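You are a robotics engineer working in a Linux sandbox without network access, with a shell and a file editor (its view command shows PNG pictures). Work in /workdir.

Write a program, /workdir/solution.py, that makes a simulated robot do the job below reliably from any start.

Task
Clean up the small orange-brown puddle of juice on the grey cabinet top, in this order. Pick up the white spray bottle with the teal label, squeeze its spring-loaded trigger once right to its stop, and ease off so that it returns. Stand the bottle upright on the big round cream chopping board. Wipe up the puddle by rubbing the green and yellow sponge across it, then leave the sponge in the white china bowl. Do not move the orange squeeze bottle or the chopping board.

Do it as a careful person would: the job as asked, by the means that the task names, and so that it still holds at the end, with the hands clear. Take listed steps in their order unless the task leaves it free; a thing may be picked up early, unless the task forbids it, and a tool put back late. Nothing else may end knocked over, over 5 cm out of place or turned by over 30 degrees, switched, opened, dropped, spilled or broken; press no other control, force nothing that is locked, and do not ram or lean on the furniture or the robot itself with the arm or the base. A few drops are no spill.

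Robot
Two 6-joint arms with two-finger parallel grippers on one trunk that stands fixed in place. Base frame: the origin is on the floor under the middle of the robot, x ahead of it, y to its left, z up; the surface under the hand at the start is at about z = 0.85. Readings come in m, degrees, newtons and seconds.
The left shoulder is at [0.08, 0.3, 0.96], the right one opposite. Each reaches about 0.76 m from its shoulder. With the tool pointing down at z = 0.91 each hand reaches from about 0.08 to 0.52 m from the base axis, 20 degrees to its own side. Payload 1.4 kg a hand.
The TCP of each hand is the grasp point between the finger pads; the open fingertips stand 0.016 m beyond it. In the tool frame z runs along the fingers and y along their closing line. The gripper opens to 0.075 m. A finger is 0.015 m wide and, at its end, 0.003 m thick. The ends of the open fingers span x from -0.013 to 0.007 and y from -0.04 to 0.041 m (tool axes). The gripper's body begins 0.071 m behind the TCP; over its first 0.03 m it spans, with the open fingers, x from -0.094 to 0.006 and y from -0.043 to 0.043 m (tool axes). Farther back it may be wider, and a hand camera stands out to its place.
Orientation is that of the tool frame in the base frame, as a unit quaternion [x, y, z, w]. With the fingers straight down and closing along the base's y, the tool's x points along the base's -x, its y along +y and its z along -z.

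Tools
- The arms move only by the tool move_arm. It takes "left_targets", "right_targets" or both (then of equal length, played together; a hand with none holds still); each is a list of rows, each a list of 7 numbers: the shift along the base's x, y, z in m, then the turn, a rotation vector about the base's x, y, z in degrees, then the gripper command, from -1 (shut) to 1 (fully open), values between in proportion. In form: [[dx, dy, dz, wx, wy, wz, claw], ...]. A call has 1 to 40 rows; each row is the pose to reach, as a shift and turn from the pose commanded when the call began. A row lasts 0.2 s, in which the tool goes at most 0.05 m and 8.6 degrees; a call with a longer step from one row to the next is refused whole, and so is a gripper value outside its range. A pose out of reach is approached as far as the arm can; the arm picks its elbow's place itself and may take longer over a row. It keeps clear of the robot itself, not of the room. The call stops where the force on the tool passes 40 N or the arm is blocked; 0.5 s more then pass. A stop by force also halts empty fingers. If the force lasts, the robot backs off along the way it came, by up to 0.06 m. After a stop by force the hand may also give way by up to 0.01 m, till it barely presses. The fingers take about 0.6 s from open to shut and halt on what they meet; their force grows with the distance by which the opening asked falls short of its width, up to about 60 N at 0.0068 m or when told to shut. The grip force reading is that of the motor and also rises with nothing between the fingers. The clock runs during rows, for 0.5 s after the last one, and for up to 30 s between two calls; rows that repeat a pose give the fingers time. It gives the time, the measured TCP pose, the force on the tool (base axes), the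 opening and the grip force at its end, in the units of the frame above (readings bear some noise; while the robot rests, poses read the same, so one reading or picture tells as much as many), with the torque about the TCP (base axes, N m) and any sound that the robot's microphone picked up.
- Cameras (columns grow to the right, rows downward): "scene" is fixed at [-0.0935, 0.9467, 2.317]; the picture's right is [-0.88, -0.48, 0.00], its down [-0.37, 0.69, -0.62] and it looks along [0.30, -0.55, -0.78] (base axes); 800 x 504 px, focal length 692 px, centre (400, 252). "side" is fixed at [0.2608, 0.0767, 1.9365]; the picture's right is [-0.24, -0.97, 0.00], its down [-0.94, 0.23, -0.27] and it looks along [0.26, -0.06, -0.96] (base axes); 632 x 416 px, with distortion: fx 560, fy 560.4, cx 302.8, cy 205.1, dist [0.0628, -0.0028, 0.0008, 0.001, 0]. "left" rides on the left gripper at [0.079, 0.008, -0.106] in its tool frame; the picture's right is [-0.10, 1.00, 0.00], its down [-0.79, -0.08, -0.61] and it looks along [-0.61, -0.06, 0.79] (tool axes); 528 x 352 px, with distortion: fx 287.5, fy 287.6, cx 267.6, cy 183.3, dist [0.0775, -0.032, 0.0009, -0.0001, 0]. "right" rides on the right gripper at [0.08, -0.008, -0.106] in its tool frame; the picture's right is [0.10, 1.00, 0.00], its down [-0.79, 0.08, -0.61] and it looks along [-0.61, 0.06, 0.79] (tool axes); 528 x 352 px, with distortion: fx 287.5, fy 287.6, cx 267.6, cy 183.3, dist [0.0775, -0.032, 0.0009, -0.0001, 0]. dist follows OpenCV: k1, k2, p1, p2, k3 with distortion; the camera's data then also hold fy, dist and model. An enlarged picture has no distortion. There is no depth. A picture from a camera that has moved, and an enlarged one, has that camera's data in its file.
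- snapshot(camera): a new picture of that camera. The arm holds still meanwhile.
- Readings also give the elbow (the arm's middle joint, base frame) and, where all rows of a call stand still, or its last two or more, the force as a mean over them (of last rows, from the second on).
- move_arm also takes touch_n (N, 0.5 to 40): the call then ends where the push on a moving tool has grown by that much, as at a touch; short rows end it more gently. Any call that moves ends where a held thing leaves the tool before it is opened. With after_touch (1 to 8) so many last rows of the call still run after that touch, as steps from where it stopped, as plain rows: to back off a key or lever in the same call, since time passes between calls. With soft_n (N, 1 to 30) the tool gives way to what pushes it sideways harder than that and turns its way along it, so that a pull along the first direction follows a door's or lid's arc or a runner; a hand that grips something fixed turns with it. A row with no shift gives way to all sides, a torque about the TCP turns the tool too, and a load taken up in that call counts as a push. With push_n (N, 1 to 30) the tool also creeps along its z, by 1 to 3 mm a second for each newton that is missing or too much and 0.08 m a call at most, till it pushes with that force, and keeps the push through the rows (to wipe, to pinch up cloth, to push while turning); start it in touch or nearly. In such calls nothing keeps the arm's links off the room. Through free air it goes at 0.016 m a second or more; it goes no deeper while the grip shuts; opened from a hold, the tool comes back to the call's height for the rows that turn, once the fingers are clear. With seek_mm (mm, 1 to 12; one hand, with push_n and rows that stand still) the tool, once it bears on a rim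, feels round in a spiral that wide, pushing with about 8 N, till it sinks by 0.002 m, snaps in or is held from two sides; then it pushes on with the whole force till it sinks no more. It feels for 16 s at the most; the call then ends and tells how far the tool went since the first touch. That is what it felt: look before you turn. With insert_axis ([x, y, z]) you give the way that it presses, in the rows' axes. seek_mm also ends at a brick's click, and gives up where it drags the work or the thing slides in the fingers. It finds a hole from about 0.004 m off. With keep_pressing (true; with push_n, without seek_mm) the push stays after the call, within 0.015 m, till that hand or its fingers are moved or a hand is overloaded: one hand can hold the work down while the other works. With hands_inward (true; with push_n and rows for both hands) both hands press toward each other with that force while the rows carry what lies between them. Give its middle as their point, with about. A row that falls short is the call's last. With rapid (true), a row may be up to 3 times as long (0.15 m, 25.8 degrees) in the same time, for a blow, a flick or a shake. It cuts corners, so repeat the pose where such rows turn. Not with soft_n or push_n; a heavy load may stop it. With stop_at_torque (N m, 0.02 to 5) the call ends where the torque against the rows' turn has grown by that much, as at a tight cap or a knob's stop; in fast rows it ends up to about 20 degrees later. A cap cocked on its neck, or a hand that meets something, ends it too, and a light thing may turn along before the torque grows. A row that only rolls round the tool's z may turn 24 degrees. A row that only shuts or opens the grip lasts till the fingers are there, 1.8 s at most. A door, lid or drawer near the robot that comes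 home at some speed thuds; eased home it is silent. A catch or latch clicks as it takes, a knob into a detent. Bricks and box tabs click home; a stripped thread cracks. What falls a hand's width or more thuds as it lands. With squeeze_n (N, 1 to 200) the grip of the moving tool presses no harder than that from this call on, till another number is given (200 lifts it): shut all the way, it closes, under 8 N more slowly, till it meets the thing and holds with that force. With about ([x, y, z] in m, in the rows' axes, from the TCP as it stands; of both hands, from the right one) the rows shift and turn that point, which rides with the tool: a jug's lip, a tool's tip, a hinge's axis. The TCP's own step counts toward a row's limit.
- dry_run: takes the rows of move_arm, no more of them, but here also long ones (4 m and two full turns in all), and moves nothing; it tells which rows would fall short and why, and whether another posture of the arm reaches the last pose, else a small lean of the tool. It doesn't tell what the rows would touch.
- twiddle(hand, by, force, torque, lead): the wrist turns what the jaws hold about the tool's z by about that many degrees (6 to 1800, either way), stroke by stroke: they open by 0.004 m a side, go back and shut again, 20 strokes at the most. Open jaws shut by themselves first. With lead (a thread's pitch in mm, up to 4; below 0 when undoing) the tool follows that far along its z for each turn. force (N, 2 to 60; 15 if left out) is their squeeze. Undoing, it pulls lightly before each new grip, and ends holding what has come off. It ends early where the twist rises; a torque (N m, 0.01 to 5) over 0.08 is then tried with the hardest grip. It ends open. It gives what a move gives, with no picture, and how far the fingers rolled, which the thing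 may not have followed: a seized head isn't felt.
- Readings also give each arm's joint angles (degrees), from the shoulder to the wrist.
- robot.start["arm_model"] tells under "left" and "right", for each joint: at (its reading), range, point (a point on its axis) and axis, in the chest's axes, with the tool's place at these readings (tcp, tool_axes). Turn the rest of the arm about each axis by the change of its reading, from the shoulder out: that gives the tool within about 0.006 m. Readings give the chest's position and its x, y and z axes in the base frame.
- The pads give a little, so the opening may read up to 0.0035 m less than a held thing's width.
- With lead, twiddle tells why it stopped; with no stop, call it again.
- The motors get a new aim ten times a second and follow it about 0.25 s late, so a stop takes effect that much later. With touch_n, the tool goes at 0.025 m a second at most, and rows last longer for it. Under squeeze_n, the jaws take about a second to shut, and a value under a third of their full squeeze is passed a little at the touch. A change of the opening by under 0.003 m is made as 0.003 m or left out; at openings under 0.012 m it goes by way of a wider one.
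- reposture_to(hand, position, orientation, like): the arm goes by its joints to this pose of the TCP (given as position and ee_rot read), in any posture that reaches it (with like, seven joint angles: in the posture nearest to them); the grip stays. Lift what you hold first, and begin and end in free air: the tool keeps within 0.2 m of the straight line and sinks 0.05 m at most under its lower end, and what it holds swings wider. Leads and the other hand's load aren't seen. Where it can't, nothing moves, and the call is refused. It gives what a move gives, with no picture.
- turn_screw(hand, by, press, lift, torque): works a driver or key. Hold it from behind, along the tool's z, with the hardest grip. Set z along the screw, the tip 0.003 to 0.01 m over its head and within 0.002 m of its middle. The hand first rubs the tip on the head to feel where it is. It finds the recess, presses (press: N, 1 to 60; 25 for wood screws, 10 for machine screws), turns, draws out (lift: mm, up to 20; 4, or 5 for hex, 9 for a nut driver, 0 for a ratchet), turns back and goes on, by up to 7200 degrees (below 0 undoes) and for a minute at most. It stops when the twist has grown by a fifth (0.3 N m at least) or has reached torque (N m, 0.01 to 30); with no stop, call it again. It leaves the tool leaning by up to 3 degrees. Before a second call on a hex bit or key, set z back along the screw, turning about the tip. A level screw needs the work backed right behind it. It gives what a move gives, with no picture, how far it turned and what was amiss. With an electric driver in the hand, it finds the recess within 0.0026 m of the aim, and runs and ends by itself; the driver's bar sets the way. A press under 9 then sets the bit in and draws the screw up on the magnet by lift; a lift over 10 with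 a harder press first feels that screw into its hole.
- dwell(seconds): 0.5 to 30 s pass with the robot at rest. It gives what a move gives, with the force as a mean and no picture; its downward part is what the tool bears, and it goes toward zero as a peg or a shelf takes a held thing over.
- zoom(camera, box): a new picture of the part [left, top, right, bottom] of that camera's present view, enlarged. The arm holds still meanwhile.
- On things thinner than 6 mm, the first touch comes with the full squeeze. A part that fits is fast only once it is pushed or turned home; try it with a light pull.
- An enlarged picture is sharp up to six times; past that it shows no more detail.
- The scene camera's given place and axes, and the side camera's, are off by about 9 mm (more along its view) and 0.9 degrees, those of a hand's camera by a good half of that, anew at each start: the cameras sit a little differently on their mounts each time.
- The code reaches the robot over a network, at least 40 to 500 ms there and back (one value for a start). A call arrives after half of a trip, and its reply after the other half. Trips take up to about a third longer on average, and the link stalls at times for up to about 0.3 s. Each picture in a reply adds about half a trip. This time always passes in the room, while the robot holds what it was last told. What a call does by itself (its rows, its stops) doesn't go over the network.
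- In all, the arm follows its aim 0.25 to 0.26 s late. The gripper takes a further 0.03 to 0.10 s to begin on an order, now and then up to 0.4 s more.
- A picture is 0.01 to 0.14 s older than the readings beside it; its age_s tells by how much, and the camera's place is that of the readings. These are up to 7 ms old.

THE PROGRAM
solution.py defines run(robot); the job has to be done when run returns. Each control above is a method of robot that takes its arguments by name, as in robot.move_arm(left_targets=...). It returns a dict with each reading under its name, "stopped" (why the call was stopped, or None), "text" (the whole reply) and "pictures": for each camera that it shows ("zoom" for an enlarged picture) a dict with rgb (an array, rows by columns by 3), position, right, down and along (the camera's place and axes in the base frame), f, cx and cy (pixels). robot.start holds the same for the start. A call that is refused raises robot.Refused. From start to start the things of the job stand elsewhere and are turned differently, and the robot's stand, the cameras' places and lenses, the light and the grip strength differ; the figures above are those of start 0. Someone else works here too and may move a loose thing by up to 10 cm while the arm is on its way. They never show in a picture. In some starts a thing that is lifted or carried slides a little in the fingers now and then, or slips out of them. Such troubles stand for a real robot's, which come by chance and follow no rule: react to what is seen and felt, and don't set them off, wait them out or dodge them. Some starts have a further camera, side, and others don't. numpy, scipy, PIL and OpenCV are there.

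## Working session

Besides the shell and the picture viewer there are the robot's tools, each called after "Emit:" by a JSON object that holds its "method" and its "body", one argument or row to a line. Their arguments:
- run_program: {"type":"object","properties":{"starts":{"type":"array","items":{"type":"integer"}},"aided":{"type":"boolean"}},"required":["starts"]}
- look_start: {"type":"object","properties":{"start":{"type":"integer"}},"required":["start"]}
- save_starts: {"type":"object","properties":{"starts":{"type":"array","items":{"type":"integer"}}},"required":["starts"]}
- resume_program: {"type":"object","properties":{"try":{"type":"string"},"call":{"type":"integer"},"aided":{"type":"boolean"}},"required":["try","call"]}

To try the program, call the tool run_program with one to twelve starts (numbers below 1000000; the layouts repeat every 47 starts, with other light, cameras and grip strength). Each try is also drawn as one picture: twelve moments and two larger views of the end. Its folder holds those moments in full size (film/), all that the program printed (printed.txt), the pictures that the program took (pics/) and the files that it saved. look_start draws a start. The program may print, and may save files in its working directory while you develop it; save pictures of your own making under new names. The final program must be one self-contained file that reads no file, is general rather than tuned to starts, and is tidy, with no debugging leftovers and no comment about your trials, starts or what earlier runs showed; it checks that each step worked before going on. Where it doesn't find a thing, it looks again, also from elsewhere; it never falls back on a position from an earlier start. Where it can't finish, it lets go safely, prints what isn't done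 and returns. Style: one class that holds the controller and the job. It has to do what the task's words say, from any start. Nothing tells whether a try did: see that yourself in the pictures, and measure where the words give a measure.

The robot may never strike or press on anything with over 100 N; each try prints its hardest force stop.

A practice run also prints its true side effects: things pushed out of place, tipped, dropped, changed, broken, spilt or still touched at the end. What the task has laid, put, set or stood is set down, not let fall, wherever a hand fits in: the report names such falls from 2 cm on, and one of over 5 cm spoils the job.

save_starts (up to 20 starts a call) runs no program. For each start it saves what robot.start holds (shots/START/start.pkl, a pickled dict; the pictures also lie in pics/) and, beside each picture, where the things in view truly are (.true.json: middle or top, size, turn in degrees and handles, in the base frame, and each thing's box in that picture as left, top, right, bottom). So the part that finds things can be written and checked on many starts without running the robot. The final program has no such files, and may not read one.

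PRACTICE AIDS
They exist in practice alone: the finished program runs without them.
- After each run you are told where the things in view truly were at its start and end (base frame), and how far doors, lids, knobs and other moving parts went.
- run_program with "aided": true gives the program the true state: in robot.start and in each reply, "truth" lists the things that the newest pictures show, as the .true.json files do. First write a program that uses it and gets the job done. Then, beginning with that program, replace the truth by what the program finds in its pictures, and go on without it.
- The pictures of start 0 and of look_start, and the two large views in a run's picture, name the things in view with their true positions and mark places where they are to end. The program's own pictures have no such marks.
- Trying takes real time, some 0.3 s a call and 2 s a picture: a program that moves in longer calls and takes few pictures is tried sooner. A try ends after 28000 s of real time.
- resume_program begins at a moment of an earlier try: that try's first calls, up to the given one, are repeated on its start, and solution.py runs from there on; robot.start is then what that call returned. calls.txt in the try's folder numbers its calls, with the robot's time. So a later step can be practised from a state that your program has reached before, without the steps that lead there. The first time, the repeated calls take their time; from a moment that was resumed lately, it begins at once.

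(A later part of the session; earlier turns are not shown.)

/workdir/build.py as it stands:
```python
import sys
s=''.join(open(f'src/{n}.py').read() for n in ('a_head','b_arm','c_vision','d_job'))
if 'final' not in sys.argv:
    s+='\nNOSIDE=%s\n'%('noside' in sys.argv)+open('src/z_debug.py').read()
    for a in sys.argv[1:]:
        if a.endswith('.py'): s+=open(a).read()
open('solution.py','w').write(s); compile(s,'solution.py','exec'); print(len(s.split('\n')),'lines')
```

```bash
cd /workdir && sed -n 520,1010p solution.py
```

```text
    """
    image, anchor = colour_map(view, shape["colour"]), shape["anchor"]
    spread = np.r_[spread[:3], np.radians(spread[3:])]
    hidden = hidden_map(view, depth(view, carry(pose, anchor)))
    total, agreed = np.zeros(6), 0.0
    for reach in (4, 3, 2, 1.5, 1, 1, 0.75):
        middle = carry(pose, anchor)
        if depth(view, middle) < 0.05:
            return 0.0, pose
        unit = max(2.0, shape["grain"] * view["f"] / depth(view, middle))
        points, normals = outline(view, shape, pose)
        points = carry(pose, points)
        pixels = project(view, points)
        free = sample(hidden, pixels, 0) == 0
        points, normals, pixels = points[free], normals[free], pixels[free]
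        if len(points) < 12:
            return 0.0, pose
        miss, strength = edge_offsets(image, pixels, normals, reach, unit)
        weight = strength / (1 + (miss / (0.4 * reach * unit)) ** 2) ** 2 / (0.6 * unit) ** 2
        moves = list(np.eye(3)) + [np.cross(axis, points - middle) for axis in np.eye(3)]
        slope = np.column_stack([((project(view, points + 1e-5 * move) - pixels) * normals).sum(axis=1) / 1e-5
                                 for move in moves])
        change = np.linalg.solve(slope.T * weight @ slope + np.diag(spread ** -2.0),
                                 slope.T @ (weight * miss) - total / spread ** 2)
        total += change
        pose = pose_from(middle + change[:3], Rotation.from_rotvec(change[3:])) @ shift(*-middle) @ pose
        agreed = float(np.mean((strength > 0.3) & (np.abs(miss) < 0.5 * unit)))
    return agreed, pose


def best_fit(view, shape, guesses, spread):
    """(score, pose) of the guess that matches the picture best once its outline is fitted."""
    best = 0.0, None
    for guess in guesses:
        agreed, pose = fit_outline(view, shape, guess, spread)
        for score, _, _ in slide(view, shape, [pose], 0.0):
            if (score + agreed) / 2 > best[0]:
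                best = (score + agreed) / 2, pose
    return best


def search(view, shape, level, near=None):
    """Best (score, pose) of a thing that rests at this height, anywhere or near a point."""
    spots = surface_grid(*AREA, 0.14).reshape(-1, 3) + (0.07, 0.01, 0) if near is None else [near]
    matches = []
    for rest, spot in product(shape["rests"], spots):
        offset = carry(rest, shape["anchor"])
        anchor = np.r_[spot[:2], level + offset[2]]
        poses = shift(*anchor) @ turn(Z, np.array(shape["headings"])) @ shift(*-offset) @ rest
        for score, pose, pixel in slide(view, shape, poses, 0.1 if near is None else 0.03):
            place = on_level(view, pixel, anchor[2])
            if all(low < value < high for value, (low, high) in zip(place, AREA)):
                matches.append((score, shift(*place - anchor) @ pose))
    guesses = []
    for _, guess in sorted(matches, key=lambda match: -match[0])[:40]:
        if not any(np.all(np.less(apart(guess, other), (0.02, 25))) for other in guesses):
            guesses.append(guess)
    score, pose = best_fit(view, shape, guesses[:5], [0.02, 0.02, 0.006, 0.5, 0.5, 20])
    if pose is None:
        return score, pose
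    pixel, pose = project(view, carry(pose, shape["anchor"])), levelled(shape, pose, level)
    anchor = carry(pose, shape["anchor"])
    return score, shift(*on_level(view, pixel, anchor[2]) - anchor) @ pose


def track(view, shape, pose, reach):
    """Best (score, pose) of a thing that is close to the camera and within `reach` of a pose."""
    anchor, guesses = carry(pose, shape["anchor"]), []
    ray = (anchor - view["place"]) / norm(anchor - view["place"])
    for step in np.array([0.0, -0.6, 0.6]) * reach:
        for _, _, pixel in slide(view, shape, [shift(*step * ray) @ pose], reach):
            place = view["place"] + sight(view, pixel) * depth(view, anchor + step * ray)
            guesses.append(shift(*place - anchor) @ pose)
    return best_fit(view, shape, guesses, [0.02, 0.02, 0.02, 2, 2, 4])


def finger_shift(view):
    """Best (score, shift) that lays the open fingers on the edges in a view, given in the tool frame."""
    ends = np.array([pair for edge in FINGER_EDGES for pair in zip(edge, edge[1:])])
    ends = np.vstack([ends, ends * (1, -1, 1)])
    points = np.linspace(ends[:, 0], ends[:, 1], 10, endpoint=False)
    along = np.diff(project(view, ends), axis=1)[:, 0]
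    along /= norm(along, axis=1, keepdims=True)
    best = np.zeros(3)
    for step, count, blur in ((0.0012, 13, 1.8), (0.0003, 7, 1.0)):
        grid = np.column_stack(combinations(*[np.arange(-count, count + 1)] * 3))
        shifts = best + grid * (step, step, 2 * step) @ view["axes"]
        down, right = np.gradient(np.log(cv2.GaussianBlur(view["rgb"].mean(axis=2), (0, 0), blur) + 20))
        pixels, steepness = project(view, points + shifts[:, None, None]), np.hypot(down, right) + 0.04
        across = sample(right / steepness, pixels) * along[:, 1] - sample(down / steepness, pixels) * along[:, 0]
        scores = (across ** 2).mean(axis=(1, 2))
        best = shifts[scores.argmax()]
    return scores.max(), best


def juice_on_top(view, grid):
    """Strength of the juice colour at points of the top, and which of them are in sight."""
    pixels = project(view, grid)
    seen = in_picture(view, pixels) & (sample(hidden_map(view, np.inf), pixels, 0) == 0)
    return sample(colour_map(view, "juice"), pixels) * seen, seen


def find_puddle(view, board):
    """Best (score, points) of a roundish patch of juice with the grey top around it."""
    grid = surface_grid(*AREA, 0.003)
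    juice, seen = juice_on_top(view, grid)
    seen &= norm(grid - place_of(board), axis=-1) > BOARD_RADIUS + 0.005
    grey = sample(colour_map(view, "grey"), project(view, grid)) * seen
    wet = cv2.morphologyEx(((juice > 0.4) & seen).astype(np.uint8), cv2.MORPH_CLOSE, np.ones((3, 3), np.uint8))
    count, labels, stats, _ = cv2.connectedComponentsWithStats(wet)
    best = 0.0, None
    for label in range(1, count):
        if not 60 < stats[label, cv2.CC_STAT_AREA] < 1500:
            continue
        patch = (labels == label).astype(np.uint8)
        ring = cv2.dilate(patch, np.ones((11, 11), np.uint8)) > cv2.dilate(patch, np.ones((5, 5), np.uint8))
        narrow, wide = np.sqrt(np.abs(np.linalg.eigvalsh(np.cov(grid[patch > 0][:, :2].T))))
        score = grey[ring].mean() * ramp(narrow / wide, 0.1, 0.5) * ramp(patch.sum(), 0, 150)
        if score > best[0]:
            best = float(score), grid[patch > 0]
    return best


# ---------------------------------------------------------------- controller and job

SURE, CERTAIN = 0.45, 0.6                   # scores from which a thing counts as seen, and as clearly seen
CLOSE_UP = {BOTTLE: 0.4, SPONGE: 0.7}       # and as seen by the hand that reaches for it
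PARKED = {"left": np.array([-5.0, -50, 135, 33, 0, 0]), "right": np.array([18.0, -50, 135, 33, 0, 0])}
TRUNK = block((-1, -1, 0), (0.115, 1, 1.0))
STILL_ROWS = 2                              # length of a call in which the tool stays where it is
BACK = np.array([0.0, 0.0, -1.0])           # the way a tool withdraws, in its own frame
CAMERA = np.array([0.085, 0.0, -0.118])     # middle of a hand's camera, in the tool frame
LOWEST_SIGHT = 20                           # how far above the tool's z that camera likes to see a thing
HEAD = shift(0.002, 0, 0.254)               # where the spray bottle is held
TRIGGER = shift(0.013, 0, 0.212)            # middle between its trigger and the back of its collar
PINCH_WIDTH = (0.038, 0.054)                # across the collar and the trigger at its stop
CARRY_HEIGHT = 0.055                        # of the bottle's foot above the top
BOTTLE_WEIGHT = 6.4
DRAG = 0.005                                # how far the rubbing sponge trails, for each newton on it
HOLD_WIDTH = {BOTTLE: (0.019, 0.029), SPONGE: (0.022, 0.064)}

SQUEEZE = "squeeze the trigger"
EASE_OFF = "see the trigger return"
STAND = "stand the bottle on the board"
WIPE = "wipe up the puddle"
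LEAVE = "leave the sponge in the bowl"


class Cleaner:
    """Drives both arms, keeps track of the things and does the job step by step."""

    def __init__(self, robot):
        self.robot, self.now = robot, robot.start
        self.random = np.random.default_rng(0)
        self.command = {hand: self.tool(hand) for hand in HANDS}        # pose the robot was told
        self.aim = {hand: self.joints(hand) for hand in HANDS}          # posture that is meant by it
        self.bias = {hand: np.zeros(6) for hand in HANDS}               # added to it against a lasting error
        self.lead = {hand: np.zeros(6) for hand in HANDS}               # added to it against friction
        self.load = dict.fromkeys(HANDS, 0.0)                           # downward force on each hand
        self.opening = dict.fromkeys(HANDS, OPEN)
        self.mount = {hand: shift() for hand in HANDS}                  # error of each hand camera
        self.offset = {camera: np.zeros(3) for camera in ("scene", "side")
                       if camera in robot.start["pictures"]}            # error of each fixed camera
        self.grey = {}                                                  # colour in which each sees the top
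        self.things, self.puddle = {}, None                             # poses by name, and wet points
        self.held = {}                                                  # hand: (name, pose in the tool)
        self.hang = 0.0                                                 # of the held bottle's collar below the TCP
        self.trigger = TRIGGER                                          # where the next pinch is aimed
        self.misses = 0                                                 # reaches that have failed in a row
        self.right_edge = place_of(self.tool("right"))[Y] - 0.055       # bounds of what is known to be free
        self.far_edge = 0.7
        self.to_do = [SQUEEZE, EASE_OFF, STAND, WIPE, LEAVE]

    # ------------------------------------------------------------ readings

    def tool(self, hand, reading=None):
        reading = reading or self.now
        return pose_from(reading[hand + "_position"], Rotation.from_quat(reading[hand + "_ee_rot"]))

    def joints(self, hand):
        return joints_for(hand, self.tool(hand))

    def aimed(self, hand):
        return tool_pose(hand, self.aim[hand])

    def width(self, hand):
        return self.now[hand + "_grip_width"]

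    def holds(self, hand):
        """Whether the hand still has its load; a lost one is forgotten."""
        if hand in self.held and self.width(hand) < 0.012:
            print(f"The {self.held.pop(hand)[0]} slipped out of the {hand} hand.")
            self.load[hand], self.bias[hand] = 0.0, np.zeros(6)
        return hand in self.held

    # ------------------------------------------------------------ moving

    def send(self, hand, poses, **options):
        """Command tool poses, one for each row; false if the call was cut short or the load was lost."""
        start, had_load, resting = self.command[hand], hand in self.held, self.tool(OTHER[hand])
        rows = np.column_stack([place_of(poses) - place_of(start),
                                (rotation_of(poses) * rotation_of(start).inv()).as_rotvec(degrees=True),
                                np.full(len(poses), 2 * self.opening[hand] / OPEN - 1)])
        self.now = self.robot.move_arm(**{hand + "_targets": rows.tolist()}, **options)
        stopped, short = self.now["stopped"], re.search(r"out of reach.*?row (\d+)", self.now["text"])
        self.command[hand] = poses[int(short[1]) - 1 if short else -1]
        if stopped:
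            self.command = {hand: self.tool(hand), OTHER[hand]: resting}
        if stopped or (short and len(poses) > STILL_ROWS):
            self.aim[hand] = within_limits(self.joints(hand), 1)
        return self.holds(hand) == had_load and not stopped and not short

    def follow(self, hand, path, load=None, during=(0, 1)):
        """Play postures with sag and friction fed forward; false if the move was cut short.

        The force that the hand bears changes to `load` during the given share of the way.
        """
        path = within_limits(np.array(path), 1)
        share = np.arange(1, len(path) + 1) / len(path)
        loads = np.interp(share, during, (self.load[hand], self.load[hand] if load is None else load))
        leads = []
        for step in np.diff(np.vstack([self.joints(hand), path]), axis=0):
            self.lead[hand] = np.clip(self.lead[hand] + 2.5 * step, -FRICTION, FRICTION)
            leads.append(self.lead[hand])
        told = within_limits(path + sag(hand, path, loads) + self.bias[hand] + leads, 4)
        poses = [self.command[hand]]
        for pose in tool_pose(hand, told):
            poses.extend(between(poses[-1], pose, 0.048, 8.3))
        self.load[hand], self.aim[hand] = loads[-1], path[-1]
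        if all(self.send(hand, np.array(poses[first:first + 40])) for first in range(1, len(poses), 40)):
            return True
        if not self.now["stopped"] or self.load[hand] <= 0:
            return False
        # After a stop the load pulls the tool down; it goes back up to the nearest place on its way.
        gaps = norm((place_of(tool_pose(hand, path)) - place_of(self.tool(hand)))[:, :2], axis=1)
        arrived = gaps[-1] < 0.02
        row = -1 if arrived else gaps.argmin()
        self.aim[hand], self.command[hand] = path[row], tool_pose(hand, path[row])
        return self.command_anew(hand, tool_pose(hand, told[row])) and arrived

    def command_anew(self, hand, pose):
        """Give a loaded hand a nearby pose outright, whatever a stop has left of its command; false if that failed."""
        try:
            self.now = self.robot.reposture_to(hand=hand, position=place_of(pose).tolist(),
                                               orientation=rotation_of(pose).as_quat().tolist(),
                                               like=self.now[hand + "_joint angles"])
        except self.robot.Refused:
            return False
        self.command[hand] = self.tool(hand) if self.now["stopped"] else pose
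        return self.holds(hand) and not self.now["stopped"]

    def stay(self, hand, load=None):
        return self.follow(hand, [self.aim[hand]] * STILL_ROWS, load)

    def grip(self, hand, opening, **options):
        """Move only the fingers."""
        self.opening[hand] = opening
        self.send(hand, np.array([self.command[hand]] * STILL_ROWS), **options)

    def trim(self, hand):
        """Let the next commands make up for a part of the present error."""
        self.bias[hand] = np.clip(self.bias[hand] + 0.5 * (self.aim[hand] - self.joints(hand)), -2.5, 2.5)

    def settle(self, hand, tolerance):
        """Trim the command until the tool is read where it is meant to be."""
        for _ in range(3):
            if apart(self.tool(hand), self.aimed(hand))[0] < tolerance:
                break
            self.trim(hand)
            if not self.stay(hand):
                return False
        return True

    def resync(self, hand):
        """Take the command of a free hand anew from its readings, if a stop has put the two apart."""
        if hand not in self.held and np.any(np.greater(apart(self.tool(hand), self.aimed(hand)), (0.008, 2.0))):
            self.command[hand] = tool_pose(hand, self.joints(hand) + self.lead[hand])
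            self.bias[hand] = np.zeros(6)
            return self.stay(hand)
        return True

    def line(self, hand, goal, step=0.012):
        return self.follow(hand, joints_for(hand, between(self.aimed(hand), goal, step, 300 * step)))

    def body(self, hand, joints):
        """Spheres that cover an arm and its load."""
        if hand in self.held:
            return arm_spheres(hand, joints, self.width(hand), spheres_of(*self.held[hand]))
        return arm_spheres(hand, joints)

    def standing(self, ignore=()):
        """Spheres that cover the things which no hand holds."""
        ignore = [*ignore, *(name for name, _ in self.held.values())]
        return np.vstack([np.zeros((0, 4))] + [spheres_of(name, pose) for name, pose in self.things.items()
                                               if name not in ignore])

    def clearance(self, hand, joints, ignore=()):
        """Gap between the arm, in each posture, and all that it should not touch."""
        gaps = np.zeros(np.shape(joints)[:-1])
        walls = [block((0.22, -2, 0), (2, self.right_edge - 0.03, 1.4)), block((0.5, 0.47, 0), (2, 2, 1.4)),
                 block((self.far_edge + 0.03, -2, 0), (2, 2, 2)), block((0.45, -2, 1.42), (2, 2, 2))]
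        if BOARD in self.things and BOARD not in ignore:
            walls.append((self.things[BOARD], (BOARD_RADIUS, BOARD_RADIUS, BOARD_HEIGHT), BOARD_RADIUS))
        others = self.standing(ignore)
        if OTHER[hand] not in ignore:
            others = np.vstack([others, np.column_stack(self.body(OTHER[hand], self.aim[OTHER[hand]]))])
        for first in range(0, gaps.size, 200):
            centres, radii = self.body(hand, np.reshape(joints, (-1, 6))[first:first + 200])
            gap = np.min([solid_distance(wall, centres) for wall in walls], axis=0)
            gap[:, FROM_WRIST] = np.minimum(gap, solid_distance(TRUNK, centres))[:, FROM_WRIST]
            gap = (np.minimum(gap, centres[..., Z] - TOP + 0.04 * ("top" in ignore)) - radii).min(axis=-1)
            near = others[np.all((others[:, :3] > centres.min(axis=(0, 1)) - 0.14)
                                 & (others[:, :3] < centres.max(axis=(0, 1)) + 0.14), axis=1)]
            if len(near):
                gap = np.minimum(gap, sphere_gap((centres, radii), (near[:, :3], near[:, 3])))
            gaps.flat[first:first + 200] = gap
        return gaps

    def crowding(self, hand, joints, ignore=()):
        """Cost of coming close to things; the last axis of postures is one move."""
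        gap = self.clearance(hand, joints, ignore).min(axis=-1)
        return np.where(gap < 0.002, np.inf, 8 * ramp(gap, 0.04, 0.0) ** 3)

    def route(self, hand, goal):
        """Corners of a short way in joint space that keeps well clear, or None."""
        start = self.aim[hand]
        needed = min(0.008, self.clearance(hand, np.array([start, goal])).min() - 0.003)

        def rate(corners, count):
            share = np.linspace(0, 1, count, endpoint=False)[:, None]
            joints = (corners[:, :-1, None] + share * np.diff(corners, axis=1)[:, :, None]).reshape(len(corners), -1, 6)
            steps = np.repeat(norm(np.diff(corners, axis=1), axis=-1) / count, count, axis=1)
            gap = self.clearance(hand, joints)
            cost = steps * (1 + 30 * ramp(gap, 0.045, 0.0) ** 2 + 1e4 * np.maximum(needed - gap, 0))
            if hand in self.held:
                cost += steps * 10 * (1 - self.support(place_of(tool_pose(hand, joints))))
            return cost.sum(axis=1), gap.min(axis=1), steps.sum(axis=1)

        best = np.linspace(start, goal, 4)
        for rounds, spread in enumerate((12, 30, 8, 40, 15, 6, 50, 20, 8, None)):
            cost, gap, length = np.ravel(rate(best[None], 25))
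            if gap >= needed and (cost <= 1.3 * length or rounds >= 3):
                return best
            if spread is None:
                return None
            trials = np.repeat(best[None], 80, axis=0)
            trials[1:, 1:3] += spread * self.random.normal(size=(79, 1, 6))
            trials[1:, 1:3] += spread * self.random.normal(size=(79, 2, 6)) / 2
            trials[:, 1:3] = np.clip(trials[:, 1:3], LOWEST + 3, HIGHEST - 3)
            best = trials[rate(trials, 12)[0].argmin()]

    def travel(self, hand, goal):
        """Go to a posture through free air."""
        if np.abs(goal - self.aim[hand]).max() < 0.1:
            return True
        corners = self.route(hand, goal)
        if corners is None:
            self.step_clear(hand)
            corners = self.route(hand, goal)
        if corners is None:
            return False
        dense = np.vstack([np.linspace(a, b, 40) for a, b in zip(corners, corners[1:])])
        poses = tool_pose(hand, dense)
        distance, angle = apart(poses[1:], poses[:-1])
        pace = 0.35 + 0.65 * ramp(self.clearance(hand, dense[1:]), 0.02, 0.07)
        rows = np.max([distance / 0.035, angle / 7, np.abs(np.diff(dense, axis=0)).max(axis=1) / 8], axis=0) / pace
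        clock = np.r_[0, np.cumsum(rows)]
        times = np.linspace(0, clock[-1], int(clock[-1]) + 2)[1:]
        path = np.column_stack([np.interp(times, clock, joint) for joint in dense.T])
        return self.follow(hand, path) and self.resync(hand)

    def step_clear(self, hand):
        """Make the short straight move that frees the hand best."""
        here = self.aimed(hand)
        way, distance, rise, lean = combinations(range(0, 360, 30), (0, 0.03, 0.06), (0, 0.03, 0.06), (0, -15))
        share = np.linspace(0.2, 1, 5)[:, None]
        lever = turn(Z, self.aim[hand][0])
        moves = (shift(*place_of(here)) @ turn(Z, way) @ shift(share * distance, 0, share * rise) @ turn(Z, -way)
                 @ lever @ turn(Y, share * lean) @ inv(lever) @ shift(*-place_of(here)) @ here)
        joints = joints_for(hand, moves)
        gain = np.minimum(self.clearance(hand, joints, ("top", BOARD)), 0.05).mean(axis=0) + 0.1 * rise
        gain -= 0.01 * distance + 1e-5 * np.abs(lean) + (slack(joints).min(axis=0) < 0)
        return self.line(hand, moves[-1, gain.argmax()])

    def park(self, hand):
        return self.travel(hand, PARKED[hand])

    # ------------------------------------------------------------ looking

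    def fixed_view(self, camera, picture):
        view = make_view(picture, shift(*self.offset[camera]))
        view["grey"] = self.grey.get(camera, view["grey"])
        self.grey[camera] = top_colour(view)
        return dict(view, grey=self.grey[camera], arms=HANDS)

    def zoom(self, camera, low, high):
        """Enlarged view of a box in the room from a fixed camera."""
        whole = make_view(self.robot.start["pictures"][camera], shift(*self.offset[camera]))
        pixels = project(whole, np.array(list(product(*zip(low, high)))))
        size = np.array(whole["rgb"].shape[1::-1])
        corner = np.clip(pixels.min(axis=0), 0, size - 60)
        box = np.r_[corner, np.clip(pixels.max(axis=0), corner + 60, size)].astype(int)
        return self.fixed_view(camera, self.robot.zoom(camera=camera, box=box.tolist())["pictures"]["zoom"])

    def overview(self, camera):
        return self.zoom(camera, (0.40, -0.44, TOP), (0.80, 0.36, TOP + 0.2))

    def hand_view(self, hand):
        tool = self.tool(hand)
        view = make_view(self.robot.snapshot(camera=hand)["pictures"][hand], tool @ self.mount[hand] @ inv(tool))
        view["covers"] = [carry(tool, finger(side, self.width(hand), 0.08, 0.001)) for side in (-1, 1)]
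        view["grey"] = view["grey"] * colour_cast(view, hidden_map(view, 0.0) > 0)
        view["covers"].append(carry(tool, slab([(0.007, -0.069), (-0.06, -0.069), (0.007, -0.085)], 0.058)))
        return view

    def screened(self, view, *names):
        """The view, told of the arms and of the other things that may hide the named ones."""
        arms = [np.column_stack(self.body(hand, self.joints(hand))) for hand in view["arms"]]
        return dict(view, screens=np.vstack([self.standing(names)] + arms) + (0, 0, 0, 0.005))

    def calibrate(self, hand):
        """Find from the open fingers how the hand's camera sits on its mount."""
        views = (make_view(self.robot.snapshot(camera=hand)["pictures"][hand], inv(self.tool(hand))),
                 make_view(self.robot.start["pictures"][hand], inv(self.tool(hand, self.robot.start))))
        score, error = max(map(finger_shift, views), key=lambda match: match[0])
        if score < 0.3:
            raise RuntimeError(f"the {hand} camera does not show its fingers")
        self.mount[hand] = shift(*-error)

    def note(self, name, pose):
        self.things[name] = pose
        radius = {BOARD: 0.11, BOWL: BOWL_RADIUS, SAUCE: 0.027, SPONGE: 0.031, BOTTLE: 0.029}[name]
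        self.right_edge = min(self.right_edge, pose[Y, 3] - radius)
        self.far_edge = max(self.far_edge, pose[X, 3] + radius)

    def level_at(self, place):
        """Height of the surface under a point."""
        on_board = norm((place - place_of(self.things[BOARD]))[..., :2], axis=-1) < BOARD_RADIUS
        return TOP + BOARD_HEIGHT * on_board

    def spot(self, view, name):
        """Best (score, pose) of a thing in a view: where it was, or else anywhere."""
        view, shape, found = self.screened(view, name), SHAPES[name], [(0.0, None)]
        rises = name != BOARD and BOARD in self.things
        if name in self.things:
            near = carry(self.things[name], shape["anchor"])
            found.append(search(view, shape, self.level_at(near) if rises else TOP, near))
        if found[-1][0] < SURE + 0.1:
            found.append(search(view, shape, TOP))
            if rises and found[-1][0] > SURE and self.level_at(place_of(found[-1][1])) > TOP:
                found[-1] = search(view, shape, TOP + BOARD_HEIGHT, place_of(found[-1][1]))
        score, pose = max(found, key=lambda match: match[0])
        if name == SPONGE and score > 0:        # a part of it looks like the whole, turned another way
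            score *= ramp(hidden_share(view, place_of(pose), 0.06), 0.4, 0.12)
        return score, pose

    def look(self, *names):
        """Update the named things from the fixed cameras; gives those that were not seen."""
        best = dict.fromkeys(names, SURE)
        for camera in self.offset:
            doubtful = [name for name in names if best[name] < CERTAIN]
            view = self.overview(camera) if doubtful else None
            for name in doubtful:
                score, pose = self.spot(view, name)
                if score > best[name]:
                    best[name] = score
                    self.note(name, pose)
        return [name for name in names if best[name] == SURE]

    def lookouts(self):
        """Views of the top from the cameras of the free hands, from one place after another."""
        for hand, heading in product(("right", "left"), (25, 0, 50)):
            side = 1 if hand == "left" else -1
            goal = joints_for(hand, shift(0.36, side * 0.2, 1.1) @ pointing(-side * heading, 80))
            if hand not in self.held and self.travel(hand, goal):
                view = self.hand_view(hand)
                self.park(hand)
                yield dict(view, grey=top_colour(view), arms=[OTHER[hand]])

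    def find(self, *names):
        """Update the named things, looking again and from elsewhere if need be."""
        missing = self.look(*names)
        if missing:
            for hand in HANDS:
                if hand not in self.held:
                    self.park(hand)
            missing = self.look(*missing)
        for view in self.lookouts() if missing else ():
            for name in list(missing):
                score, pose = self.spot(view, name)
                if score > CERTAIN:
```

```bash
cd /workdir && sed -n 1010,1300p solution.py
```

```text
                if score > CERTAIN:
                    self.note(name, pose)
                    missing.remove(name)
            if not missing:
                break
        if missing:
            raise RuntimeError("not found: " + ", ".join(missing))

    def locate_puddle(self):
        views = [self.overview(camera) for camera in self.offset]
        for source in (views, self.lookouts()):
            found = [find_puddle(self.screened(view), self.things[BOARD]) for view in source]
            score, points = max(found, key=lambda match: match[0], default=(0.0, None))
            if score > 0.35:
                self.puddle = points
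                return
        raise RuntimeError("the puddle was not found")

    def realign(self, error):
        """Shift all that the fixed cameras tell by the error that a hand has found."""
        error = error * (1, 1, 0)
        self.offset = {camera: offset + error for camera, offset in self.offset.items()}
        self.things = {name: shift(*error) @ pose for name, pose in self.things.items()}
        self.far_edge, self.right_edge = self.far_edge + error[X], self.right_edge + error[Y]
        if self.puddle is not None:
            self.puddle = self.puddle + error

    def survey(self, views):
        """Take in the layout from one view of each fixed camera, and make the cameras agree."""
        gaps = []
        for name in SHAPES:
            found = [match for match in (self.spot(view, name) for view in views) if match[0] > SURE]
            if len(found) == 2 and apart(found[0][1], found[1][1])[0] < 0.08:
                gaps.append((place_of(found[1][1]) - place_of(found[0][1])) * (1, 1, 0))
                self.things[name] = shift(*0.6 * gaps[-1]) @ found[0][1]
            elif found:
                self.things[name] = max(found, key=lambda match: match[0])[1]
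        if gaps:
            self.offset["scene"] += 0.6 * np.median(gaps, axis=0)
            self.offset["side"] -= 0.4 * np.median(gaps, axis=0)

    def prepare(self):
        self.survey([self.fixed_view(camera, self.robot.start["pictures"][camera]) for camera in self.offset])
        for hand in HANDS:
            self.step_clear(hand)
            if not self.park(hand) and not self.park(hand):
                raise RuntimeError(f"the {hand} arm cannot be drawn back")
            self.calibrate(hand)
        self.things = {}
        self.survey([self.overview(camera) for camera in self.offset])

    # ------------------------------------------------------------ guided reaching

    def sight_of(self, hand, name, expected, reach):
        """Pose of a thing as the hand's camera sees it, or None."""
        view, shape = self.hand_view(hand), SHAPES[name]
        score, pose = track(view, shape, expected, reach)
        clear = score > CLOSE_UP[name] and in_picture(view, project(view, carry(pose, shape["anchor"])), 10)
        return pose if clear else None

    def looking_at(self, tool, name):
        """The tool pose, dipped about the hand's camera until that has a thing well within its picture."""
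        camera = tool @ shift(*CAMERA)
        below, _, ahead = carry(inv(camera) @ self.things[name], SHAPES[name]["anchor"])
        return camera @ turn(Y, max(0.0, LOWEST_SIGHT + np.degrees(np.arctan2(below, ahead)))) @ shift(*-CAMERA)

    def variety(self, count):
        """Random costs that grow with each failed reach, so that the next one comes from elsewhere."""
        return 0.4 * min(self.misses, 4) * self.random.random(count)

    def close_in(self, hand, name, expected, grasp, away, stages):
        """Steer the tool to the pose `grasp` on a thing, stopping at (distance, tolerance) to look.

        Gives the thing's pose, as the mean of the looks at the last stop, or None if it is not where it was expected.
        """
        anchor = SHAPES[name]["anchor"]
        seen = self.sight_of(hand, name, expected, 0.05)
        if seen is None:
            return None
        for distance, tolerance in stages:
            offset = grasp @ shift(*distance * away)
            for count in range(1, 5):
                goal = seen @ offset
                if slack(joints_for(hand, goal)) < 2:
                    goal[:3, :3] = (expected @ offset)[:3, :3]
                if slack(joints_for(hand, goal)) < -3 or not self.line(hand, goal, 0.008):
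                    return None
                self.settle(hand, 0.8 * tolerance)
                expected = shift(*carry(seen, anchor) - carry(expected, anchor)) @ expected
                seen = self.sight_of(hand, name, expected, 0.015)
                if seen is None or norm(carry(seen, anchor) - carry(expected, anchor)) > 0.025:
                    return None
                seen = shift(*(1 - 1 / count) * (carry(expected, anchor) - carry(seen, anchor))) @ seen
                if apart(self.tool(hand), seen @ offset)[0] < tolerance:
                    break
        return seen if apart(self.tool(hand), seen @ grasp)[0] < 0.007 else None

    def reach_for(self, hand, name, grasp, away, standoff, stages):
        """Bring the open fingers round a standing thing; gives its pose as the hand sees it, or None."""
        planned = self.things[name]
        ready = within_limits(joints_for(hand, self.looking_at(planned @ grasp @ shift(*standoff * away), name)), 0)
        if not self.travel(hand, ready):
            return None
        hidden = self.look(name)
        if apart(planned, self.things[name])[0] > 0.02:
            return None
        seen = self.close_in(hand, name, planned, grasp, away, stages)
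        self.misses = self.misses + 1 if seen is None else 0
        if seen is None:
            self.line(hand, tool_pose(hand, ready))
        elif not hidden:
            self.realign(carry(seen, SHAPES[name]["anchor"]) - carry(planned, SHAPES[name]["anchor"]))
        return seen

    def take_hold(self, hand, name, in_tool, squeeze):
        self.grip(hand, 0.0, squeeze_n=squeeze)
        if HOLD_WIDTH[name][0] < self.width(hand) < HOLD_WIDTH[name][1]:
            self.held[hand] = name, in_tool
        return hand in self.held

    def release(self, hand, away, distance):
        """Open gently and withdraw along a direction of the tool."""
        if hand in self.held:
            name, in_tool = self.held.pop(hand)
            pose = self.tool(hand) @ in_tool
            self.things[name] = levelled(SHAPES[name], pose, self.level_at(place_of(pose)))
            self.grip(hand, min(OPEN, self.width(hand) + 0.014))
        self.grip(hand, OPEN)
        self.load[hand] = 0.0
        self.line(hand, self.aimed(hand) @ shift(*distance * away))
        self.bias[hand] = np.zeros(6)

    def lower(self, hand):
        """Set the load down on the surface under it, let that take the weight and leave it."""
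        name, in_tool = self.held[hand]
        pose = self.aimed(hand) @ in_tool
        drop = pose[Z, 3] - levelled(SHAPES[name], pose, self.level_at(place_of(pose)))[Z, 3]
        drops = np.minimum(np.linspace(0, 2, 17)[1:], 1) * drop
        self.bias[hand] = np.zeros(6)
        self.follow(hand, joints_for(hand, shift(z=-drops) @ self.aimed(hand)), 0.0, (0.5, 1))
        self.release(hand, BACK, 0.1)

    # ------------------------------------------------------------ the spray bottle

    def locate_bottle(self):
        """Find all things, then the bottle's heading from a close look."""
        self.find(*SHAPES)
        collar, found = carry(self.things[BOTTLE], SHAPES[BOTTLE]["anchor"]), []
        for camera in self.offset:
            view = self.screened(self.zoom(camera, collar - 0.09, collar + 0.07), BOTTLE)
            found.append(search(view, SHAPES[BOTTLE], self.level_at(collar), collar))
            if found[-1][0] > 0.65:
                break
        score, pose = max(found, key=lambda match: match[0])
        if score > SURE:
            self.note(BOTTLE, pose)

    def head_grasps(self, hand, bottle):
        """Best (cost, grasp, hold) on the head, from behind or in front. Shutting turns it from grasp to hold."""
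        end, skew, pitch, short = combinations((0, 180), range(-45, 46, 5), (-20, -14, -8, -4, 0, 4, 8, 12, 16, 22),
                                               (0.0, 0.01, 0.02))
        spots = HEAD @ turn(Z, end) @ shift(-short)
        grasps = spots @ pointing(skew, pitch)
        tools = bottle @ grasps
        joints = joints_for(hand, np.stack([tools @ shift(z=-0.12), tools @ shift(z=-0.06), tools,
                                            shift(z=CARRY_HEIGHT) @ tools], axis=1))
        cost = strain(joints).max(axis=1) + strain(joints[:, -1] + sag(hand, joints[:, -1], BOTTLE_WEIGHT))
        cost += (skew / np.where(end, 18, 22)) ** 2 + ((pitch - 10) / 18) ** 2 + short / 0.006
        cost += self.variety(len(cost))
        reach = 0.705 - 0.0035 * pitch
        cost += 2 * ramp(norm((place_of(self.things[BOARD]) - BASES[hand])[:2]) - reach, 0.04, 0.11) ** 2
        usable = np.isfinite(cost)
        cost[usable] += self.crowding(hand, joints[usable], (BOTTLE, OTHER[hand]))
        best = cost.argmin()
        return cost[best], grasps[best], spots[best] @ pointing(0, pitch[best])

    def pick_bottle(self, hands):
        """One try at lifting the bottle by its head; gives the hand that has it, or None."""
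        self.locate_bottle()
        plans = {hand: self.head_grasps(hand, self.things[BOTTLE]) for hand in HANDS}
        hand = min(HANDS, key=lambda each: plans[each][0] + 20 * (each not in hands))
        cost, grasp, hold = plans[hand]
        if not np.isfinite(cost):
            raise RuntimeError("the spray bottle is out of reach")
        self.park(OTHER[hand])
        seen = self.reach_for(hand, BOTTLE, grasp, BACK, 0.12, [(0.075, 0.007), (0.0, 0.004)])
        if seen is None:
            return None
        self.hang = self.collar_depth(hand, seen)
        if not self.take_hold(hand, BOTTLE, inv(hold), 200):
            self.release(hand, BACK, 0.1)
            return None
        rise = TOP + CARRY_HEIGHT - self.things[BOTTLE][Z, 3]
        self.held[hand] = BOTTLE, inv(self.aimed(hand)) @ levelled(
            SHAPES[BOTTLE], self.aimed(hand) @ inv(hold), self.things[BOTTLE][Z, 3])
        rises = np.r_[np.linspace(0.002, 0.01, 6), np.linspace(0.015, rise, 6)]
        self.follow(hand, joints_for(hand, shift(z=rises) @ self.aimed(hand)), BOTTLE_WEIGHT, (0, 0.5))
        return hand

    def bottle_spots(self, hand, xs, ys, headings, height):
        """Poses of the held bottle, upright at these places, with the arm's postures and their cost."""
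        in_tool = self.held[hand][1]
        facing = 0 if in_tool[Z, X] > 0 else 180
        poses = shift(xs, ys, height) @ turn(Z, headings + facing)
        joints = joints_for(hand, poses @ inv(in_tool))
        cost = strain(joints)
        usable = np.isfinite(cost)
        cost[usable] += strain(joints[usable] + sag(hand, joints[usable], BOTTLE_WEIGHT))
        distance, angle = apart(poses, self.aimed(hand) @ in_tool)
        return poses, joints, cost / 2 + distance + angle / 200

    def carry_bottle(self, hand, pose):
        """Carry the bottle straight to a pose; None if there is no free way, else whether it got there."""
        tools = between(self.aimed(hand), pose @ inv(self.held[hand][1]), 0.012, 3.6)
        tools[:, Z, 3] = np.maximum(tools[:, Z, 3], tools[-1, Z, 3])
        path = joints_for(hand, tools)
        if slack(path).min() < -2 or self.clearance(hand, path, ("top", BOARD)).min() < min(
                0.015, self.clearance(hand, self.aim[hand], ("top", BOARD)) - 0.003):
            return None
        if len(path) > 1:
            self.trim(hand)
            return self.follow(hand, path)
        return True

    def collar_depth(self, hand, seen):
        """How far below the TCP the bottle's collar is."""
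        return self.tool(hand)[Z, 3] - carry(seen, SHAPES[BOTTLE]["anchor"])[Z]

    def check_hold(self, hand):
        """See whether the bottle has slid down in the fingers, and allow for it."""
        in_tool = self.held[hand][1]
        seen = self.sight_of(hand, BOTTLE, self.tool(hand) @ in_tool, 0.03)
        slid = 0.0 if seen is None else min(self.collar_depth(hand, seen) - self.hang, 0.02)
        if slid > 0.004:
            self.held[hand], self.hang = (BOTTLE, in_tool @ shift(z=-slid)), self.hang + slid

    def stations(self, hand):
        """Poses for the held bottle, best first, each with the other hand's pinch on its trigger."""
        other, side = OTHER[hand], 1 if hand == "right" else -1
        xs, ys, headings = combinations(np.arange(0.44, 0.70, 0.02), np.arange(-0.2, 0.21, 0.025),
                                        side * np.arange(20, 81, 6))
        poses, joints, cost = self.bottle_spots(hand, xs, ys, headings, TOP + CARRY_HEIGHT)
        facing = 0 if self.held[hand][1][Z, X] > 0 else 180
        pinch = self.trigger @ pointing(facing - side * 90, -15) @ shift(z=-0.005)
        pinching = joints_for(other, (poses @ pinch)[:, None] @ shift(z=[0, -0.05, -0.1]))
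        cost += strain(pinching).max(axis=1) + 2 * (1 - self.footing(place_of(poses)))
        order = cheapest(cost, 400)
        cost[order] += self.crowding(hand, joints[order, None], ("top", BOARD, other))
        cost[order] += self.crowding(other, pinching[order], (hand,))
        return [(poses[index], pinch) for index in order[cheapest(cost[order])]]

    def support(self, places):
        """How surely the top is under points, judged by the things that stand on it: from 0 to 1."""
        known = [place_of(self.things[name])[:2] for name in (SPONGE, SAUCE, BOWL)]
        known += [place_of(self.things[BOARD])[:2] + circle(0.1, 12), self.puddle[:, :2]]
        sides = ConvexHull(np.vstack(known)).equations
        return ramp((places[..., :2] @ sides[:, :2].T + sides[:, 2]).max(axis=-1), 0.04, 0.0)

    def footing(self, places):
        """How surely there is flat, dry support under points: from 0 to 1."""
        board = place_of(self.things[BOARD])
        from_rim = np.abs(norm((places - board)[:, :2], axis=1) - BOARD_RADIUS)
        from_puddle = norm((places - self.puddle.mean(axis=0))[:, :2], axis=1)
        return self.support(places) * ramp(from_rim, 0.03, 0.07) * ramp(from_puddle, 0.04, 0.09)

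    def squeeze_trigger(self, hand):
        """One try at pinching the trigger to its stop with the free hand and letting it return."""
        other = OTHER[hand]
        self.check_hold(hand)
        for station, pinch in self.stations(hand):
            arrived = self.carry_bottle(hand, station)
            if arrived is not None:
                break
        else:
            raise RuntimeError("there is no room to squeeze the trigger")
        ready = station @ pinch @ shift(*0.1 * BACK)
        if not arrived or not self.travel(other, joints_for(other, ready)) or not self.holds(hand):
            return
        seen = self.close_in(other, BOTTLE, station, pinch, BACK, [(0.04, 0.004), (0.0, 0.003)])
        if seen is not None and self.holds(hand) and self.pinch(other):
            self.to_do.remove(SQUEEZE)
        self.line(other, self.aimed(other) @ shift(*apart(self.aimed(other), ready)[0] * BACK))
        if SQUEEZE not in self.to_do and self.trigger_is_back(other, seen):
            self.to_do.remove(EASE_OFF)

    def pinch(self, hand):
        """Close the fingers until the trigger bears on its stop, then ease off; whether it got there."""
        clicked = False
        for opening in (0.044, 0.040, 0.036):
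            self.grip(hand, opening, squeeze_n=200)
            clicked |= "click" in self.now["text"]
```

```bash
cd /workdir && sed -n 1300,1560p solution.py
```

```text
            clicked |= "click" in self.now["text"]
            width = self.width(hand)
            if width - opening > (0.003 if clicked else 0.006):
                break
        self.grip(hand, OPEN)
        if clicked or PINCH_WIDTH[0] < width < PINCH_WIDTH[1]:
            return True
        # Jaws that shut too far have passed under the trigger; jaws that stay wide have met the head.
        self.trigger = shift(z=0.003 * np.sign(PINCH_WIDTH[1] - width)) @ self.trigger
        return False

    def trigger_is_back(self, hand, expected):
        view = self.hand_view(hand)
        _, pose = track(view, SHAPES[BOTTLE], expected, 0.03)
        blade = np.linspace((0.0395, 0, 0.207), (0.0405, 0, 0.218), 10)
        return pose is not None and sample(colour_map(view, "teal"), project(view, carry(pose, blade))).mean() > 0.3

    def set_down(self, hand, poses, joints, cost):
        """Stand the bottle under the cheapest of these poses that it can be carried to; None if there is none."""
        order = cheapest(cost, 300)
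        leaving = joints_for(hand, tool_pose(hand, joints[order])[:, None] @ shift(z=[0, -0.05, -0.1]))
        cost = cost[order] + self.crowding(hand, leaving, ("top", BOARD)) + strain(leaving).max(axis=1) / 4
        for pose in poses[order[cheapest(cost)]]:
            board = self.things[BOARD]
            arrived = self.carry_bottle(hand, pose)
            if arrived is None:
                continue
            self.look(BOARD)
            if not arrived or apart(board, self.things[BOARD])[0] > 0.02:
                return False
            self.lower(hand)
            return True
        return None

    def stand_on_board(self, hand):
        """One try at standing the bottle on the board, or else where the other hand can take it."""
        self.check_hold(hand)
        board, other = place_of(self.things[BOARD]), OTHER[hand]
        dx, dy, headings = combinations(np.arange(-0.1, 0.101, 0.01), np.arange(-0.1, 0.101, 0.01), range(-80, 81, 8))
        spots = self.bottle_spots(hand, board[X] + dx, board[Y] + dy, headings, TOP + CARRY_HEIGHT)
        off_centre = np.where(np.hypot(dx, dy) > 0.101, np.inf, (np.hypot(dx, dy) / 0.05) ** 2)
        if self.set_down(hand, *spots[:2], spots[2] + off_centre) is not None:
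            return HANDS
        xs, ys, headings = combinations(np.arange(0.46, 0.74, 0.02), np.arange(-0.16, 0.24, 0.02), range(-60, 61, 10))
        poses, joints, cost = self.bottle_spots(hand, xs, ys, headings, TOP + CARRY_HEIGHT)
        taking = joints_for(other, tool_pose(hand, joints))
        cost += 2 * strain(taking + sag(other, taking, BOTTLE_WEIGHT))
        cost += np.where(self.footing(place_of(poses)) < 0.95, np.inf, 0)
        if self.set_down(hand, poses, joints, cost) is None:
            raise RuntimeError("the board is out of reach")
        return [other]

    def bottle_is_on_board(self):
        self.find(BOARD, BOTTLE)
        gap = place_of(self.things[BOTTLE]) - place_of(self.things[BOARD])
        return norm(gap[:2]) < BOARD_RADIUS - 0.055 and tilt_of(self.things[BOTTLE]) < 10

    def do_bottle(self):
        hand, takers = None, HANDS
        for _ in range(18):
            if hand is None:
                hand = self.pick_bottle(takers)
            elif SQUEEZE in self.to_do:
                self.squeeze_trigger(hand)
            else:
                self.park(OTHER[hand])
                if self.holds(hand):
                    takers = self.stand_on_board(hand)
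            if hand is not None and not self.holds(hand):
                if self.opening[hand] < OPEN:
                    self.release(hand, BACK, 0.1)
                self.look(BOTTLE)
                for each in (OTHER[hand], hand):
                    self.park(each)
                hand = None
                if SQUEEZE not in self.to_do and self.bottle_is_on_board():
                    self.to_do.remove(STAND)
                    return
        raise RuntimeError("the spray bottle could not be handled")

    # ------------------------------------------------------------ the sponge

    def sponge_grasps(self, hand):
        """Best (cost, grasp, way out) across the sponge's width."""
        end, skew, pitch, lean, along, steep = combinations(
            (0, 180), (-8, 0, 8), range(38, 111, 6), range(-24, 25, 6), (-0.012, 0.0, 0.012), (0.3, 1.0))
        grasps = turn(Z, end) @ shift(along, 0, 0.008) @ pointing(skew, pitch, lean)
        away = carry(turn(Y, steep * (90 - pitch)), BACK)
        tools = self.things[SPONGE] @ grasps
        joints = joints_for(hand, np.stack([tools @ shift(*(gap * away).T) for gap in (0, 0.035, 0.07)], axis=1))
        cost = strain(joints).max(axis=1) + (skew / 7) ** 2 + (lean / 12) ** 2 + ((pitch - 48) / 35) ** 2
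        cost += (along / 0.02) ** 2 + steep / 2 + self.variety(len(cost))
        order = cheapest(cost, 2500)
        if not len(order):
            return np.inf, None, None
        outward = (self.puddle.mean(axis=0) - BASES[hand]) * (1, 1, 0)
        beyond = shift(*self.puddle.mean(axis=0) + 0.045 * outward / norm(outward) + (0, 0, 0.015))
        wiping = joints_for(hand, beyond @ turn(Z, np.arange(0, 360, 20))[:, None] @ grasps[order])
        cost[order] += np.minimum(strain(wiping).min(axis=0), 5)
        cost[order] += self.crowding(hand, joints[order], (SPONGE, "top", OTHER[hand]))
        best = order[cost[order].argmin()]
        return cost[best], grasps[best], away[best]

    def pick_sponge(self, hand):
        """One try at lifting the sponge."""
        self.find(SPONGE)
        self.look(SAUCE, BOWL)
        cost, grasp, away = self.sponge_grasps(hand)
        if not np.isfinite(cost):
            raise RuntimeError("the sponge is out of reach")
        seen = self.reach_for(hand, SPONGE, grasp, away, 0.07, [(0.045, 0.003), (0.0, 0.004)])
        if seen is None:
            return
        resting = levelled(SHAPES[SPONGE], seen, self.level_at(place_of(seen)))
        if self.take_hold(hand, SPONGE, inv(self.aimed(hand)) @ resting, 14):
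            self.line(hand, self.aimed(hand) @ shift(*0.035 * away), 0.008)
        else:
            self.release(hand, away, 0.07)

    def strokes(self, hand, middle, force):
        """Postures that rub the sponge to and fro over a point and round it, clear of all else."""
        in_tool, board = self.held[hand][1], place_of(self.things[BOARD])
        radius = norm(self.puddle - self.puddle.mean(axis=0), axis=1).max()
        options = []
        for heading, scale, tip in product(range(0, 360, 15), (1.0, 0.7), (0, 10, 20)):
            frame = shift(*middle[:2], TOP + 0.014) @ turn(Z, heading)
            lane, swing = scale * max(0.008, radius - 0.02), scale * (radius + DRAG * force)
            corners = frame @ shift(lane * np.array([0, 0, 1, 1, 0, -1, -1, 0, 0]), swing * (-1) ** np.arange(9))
            poses = np.concatenate([corners[:1]] + [between(a, b, 0.012, 5) for a, b in zip(corners, corners[1:])])
            rim = norm((carry(poses, SHAPES[SPONGE]["parts"][0][1]) - board)[..., :2], axis=-1).min(axis=1)
            outward = (place_of(poses) - board) * (1, 1, 0)
            outward *= (np.maximum(BOARD_RADIUS + 0.004 - rim, 0) / norm(outward, axis=1))[:, None]
            joints = joints_for(hand, shift(*outward.T) @ poses @ inv(in_tool) @ turn(Y, -tip))
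            cost = strain(joints).max() + np.abs(joints[0] - self.aim[hand]).max() / 150 + 4 * (1 - scale) + tip / 4
            if np.isfinite(cost):
                options.append((cost + self.crowding(hand, joints[::3], ("top", BOARD)), joints))
        cost, joints = min(options, key=lambda option: option[0], default=(np.inf, None))
        if not np.isfinite(cost):
            raise RuntimeError("the puddle is out of reach")
        return joints

    def wipe(self, hand, points, force):
        """Rub the sponge across the points and lift it; false if that was cut short."""
        path = self.strokes(hand, points.mean(axis=0), force)
        start = tool_pose(hand, path[0])
        done = (self.travel(hand, joints_for(hand, shift(z=0.035) @ start))
                and self.line(hand, start, 0.007) and self.stay(hand, load=-force) and self.follow(hand, path))
        self.stay(hand, load=0.0)
        return self.line(hand, shift(z=0.04) @ self.aimed(hand)) and done

    def move_aside(self, hand):
        """Take the sponge out of the scene camera's view of the puddle, but not off the top."""
        dx, dy, dz = combinations(np.arange(-0.16, 0.17, 0.04), np.arange(-0.16, 0.17, 0.04), (0.0, 0.04))
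        tools = shift(dx, dy, dz) @ self.aimed(hand)
        joints = joints_for(hand, tools)
        ray = np.linspace(self.puddle.mean(axis=0), self.robot.start["pictures"]["scene"]["position"], 40)
        blocking = ramp(sphere_gap(self.body(hand, joints), (ray, np.zeros(len(ray)))), 0.08, 0.02)
        cost = strain(joints) + self.crowding(hand, joints[:, None], ("top",)) + 6 * blocking + np.hypot(dx, dy)
        cost += 5 * dz - self.footing(place_of(tools)) - 10 * self.support(place_of(tools))
        for best in cheapest(cost, 1):
            self.travel(hand, joints[best])

    def juice_left(self):
        """Points in and round the puddle that are still wet; the whole puddle if its place cannot be seen."""
        middle = self.puddle.mean(axis=0)
        grid = surface_grid(*(middle[:2, None] + (-0.055, 0.056)), 0.002)
        near = norm(grid - middle, axis=-1) < 0.055
        near &= norm(grid - place_of(self.things[BOARD]), axis=-1) > BOARD_RADIUS + 0.025
        wet, unseen = np.zeros_like(near), near.copy()
        for view in chain((self.zoom(camera, middle - 0.12, middle + 0.12) for camera in self.offset), self.lookouts()):
            juice, seen = juice_on_top(self.screened(view), grid)
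            seen = unseen & (cv2.erode(seen.astype(np.uint8), np.ones((7, 7), np.uint8)) > 0)
            wet |= seen & (cv2.blur(juice, (3, 3)) > 0.15)
            unseen &= ~seen
            if unseen.sum() < 0.07 * near.sum():
                return grid[wet] if wet.sum() > 4 else np.zeros((0, 3))
        return self.puddle

    def put_in_bowl(self, hand):
        """One try at setting the sponge down in the bowl."""
        self.look(SAUCE, BOWL)
        bowl, in_tool = self.things[BOWL], self.held[hand][1]
        heading, tip, lean, dx, dy = combinations(range(0, 360, 10), range(-60, 61, 10), (-30, -15, 0, 15, 30),
                                                  (-0.012, 0.0), (0.0, 0.012))
        tilted = turn(Z, heading) @ turn(X, lean) @ turn(Y, tip)
        height = 0.034 + 0.02 * np.sin(np.radians(tilt_of(tilted)))
        tools = shift(*place_of(bowl)) @ shift(dx, dy, height) @ tilted @ inv(in_tool)
        joints = joints_for(hand, np.stack([shift(z=rise) @ tools for rise in (0, 0.03, 0.065)], axis=1))
        cost = strain(joints).max(axis=1) + (tip / 30) ** 2 + (lean / 20) ** 2 + np.hypot(dx, dy) / 0.03
        order = cheapest(cost, 2500)
        rim = spheres_of(BOWL, bowl)
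        gap = sphere_gap(arm_spheres(hand, joints[order, 0]), (rim[:, :3], rim[:, 3]))
        cost[order] += self.crowding(hand, joints[order], (BOWL, "top")) + 8 * ramp(gap, 0.016, -0.01) ** 2
        cost[order] += 3 * ramp(carry(tools[order], CAMERA)[:, Z], TOP + 0.04, TOP + 0.015)
        if not np.isfinite(cost[order]).any():
            raise RuntimeError("the bowl is out of reach")
        best = order[cost[order].argmin()]
        if not self.travel(hand, joints[best, -1]) or not self.settle(hand, 0.004):
            return
        self.look(BOWL)
        if apart(bowl, self.things[BOWL])[0] < 0.015 and self.line(hand, tools[best], 0.007):
            self.release(hand, self.aimed(hand)[Z, :3], 0.065)

    def sponge_is_in_bowl(self):
        self.look(BOWL)
        middle = place_of(self.things[BOWL]) + (0, 0, 0.045)
        for camera in self.offset:
            view = self.zoom(camera, middle - 0.12, middle + 0.12)
            if sample(colour_map(view, "sponge"), project(view, disc(middle, 0.038))).mean() > 0.3:
                return True
        return False

    def do_sponge(self):
        hand = min(HANDS, key=lambda each: norm(place_of(self.things[BOWL]) - BASES[each]))
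        wet, rounds = None, 0
        for _ in range(12):
            if not self.holds(hand):
                self.pick_sponge(hand)
            elif WIPE in self.to_do and rounds < 5:
                if self.wipe(hand, self.puddle if wet is None else wet, 4.0 + rounds):
                    self.move_aside(hand)
                    wet, rounds = self.juice_left(), rounds + 1
                    if not len(wet):
                        self.to_do.remove(WIPE)
            else:
                self.put_in_bowl(hand)
            if not self.holds(hand):
                if self.opening[hand] < OPEN:
                    self.release(hand, self.aimed(hand)[Z, :3], 0.04)
                self.park(hand)
                if rounds and self.sponge_is_in_bowl():
                    self.to_do.remove(LEAVE)
                    return
        raise RuntimeError("the sponge could not be handled")

    # ------------------------------------------------------------ the whole job

    def let_go(self):
        """Set down what is still held and draw both arms back."""
        for hand in HANDS:
            if self.holds(hand):
                self.lower(hand)
        for hand in HANDS:
            self.park(hand)

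    def work(self):
        try:
            self.prepare()
            self.find(*SHAPES)
            self.locate_puddle()
            self.do_bottle()
            self.do_sponge()
        except Exception as trouble:
            print("Stopping:", trouble)
        self.let_go()
        print("Not done: " + "; ".join(self.to_do) + "." if self.to_do else "The job is done.")


def run(robot):
    Cleaner(robot).work()
```

```bash
cd /workdir && sed -i 's/\btrials\b/detours/g' src/d_job.py && python build.py final && cp solution.py old/final_038.py && rm -rf old/src_038 && cp -r src old/src_038 && grep -n "detours" solution.py && python -c "import solution" && ls runs | tail -3
```

```text
1560 lines
865:            detours = np.repeat(best[None], 80, axis=0)
866:            detours[1:, 1:3] += spread * self.random.normal(size=(79, 1, 6))
867:            detours[1:, 1:3] += spread * self.random.normal(size=(79, 2, 6)) / 2
868:            detours[:, 1:3] = np.clip(detours[:, 1:3], LOWEST + 3, HIGHEST - 3)
869:            best = detours[rate(detours, 12)[0].argmin()]
037_start61
037_start96
037_start99
```

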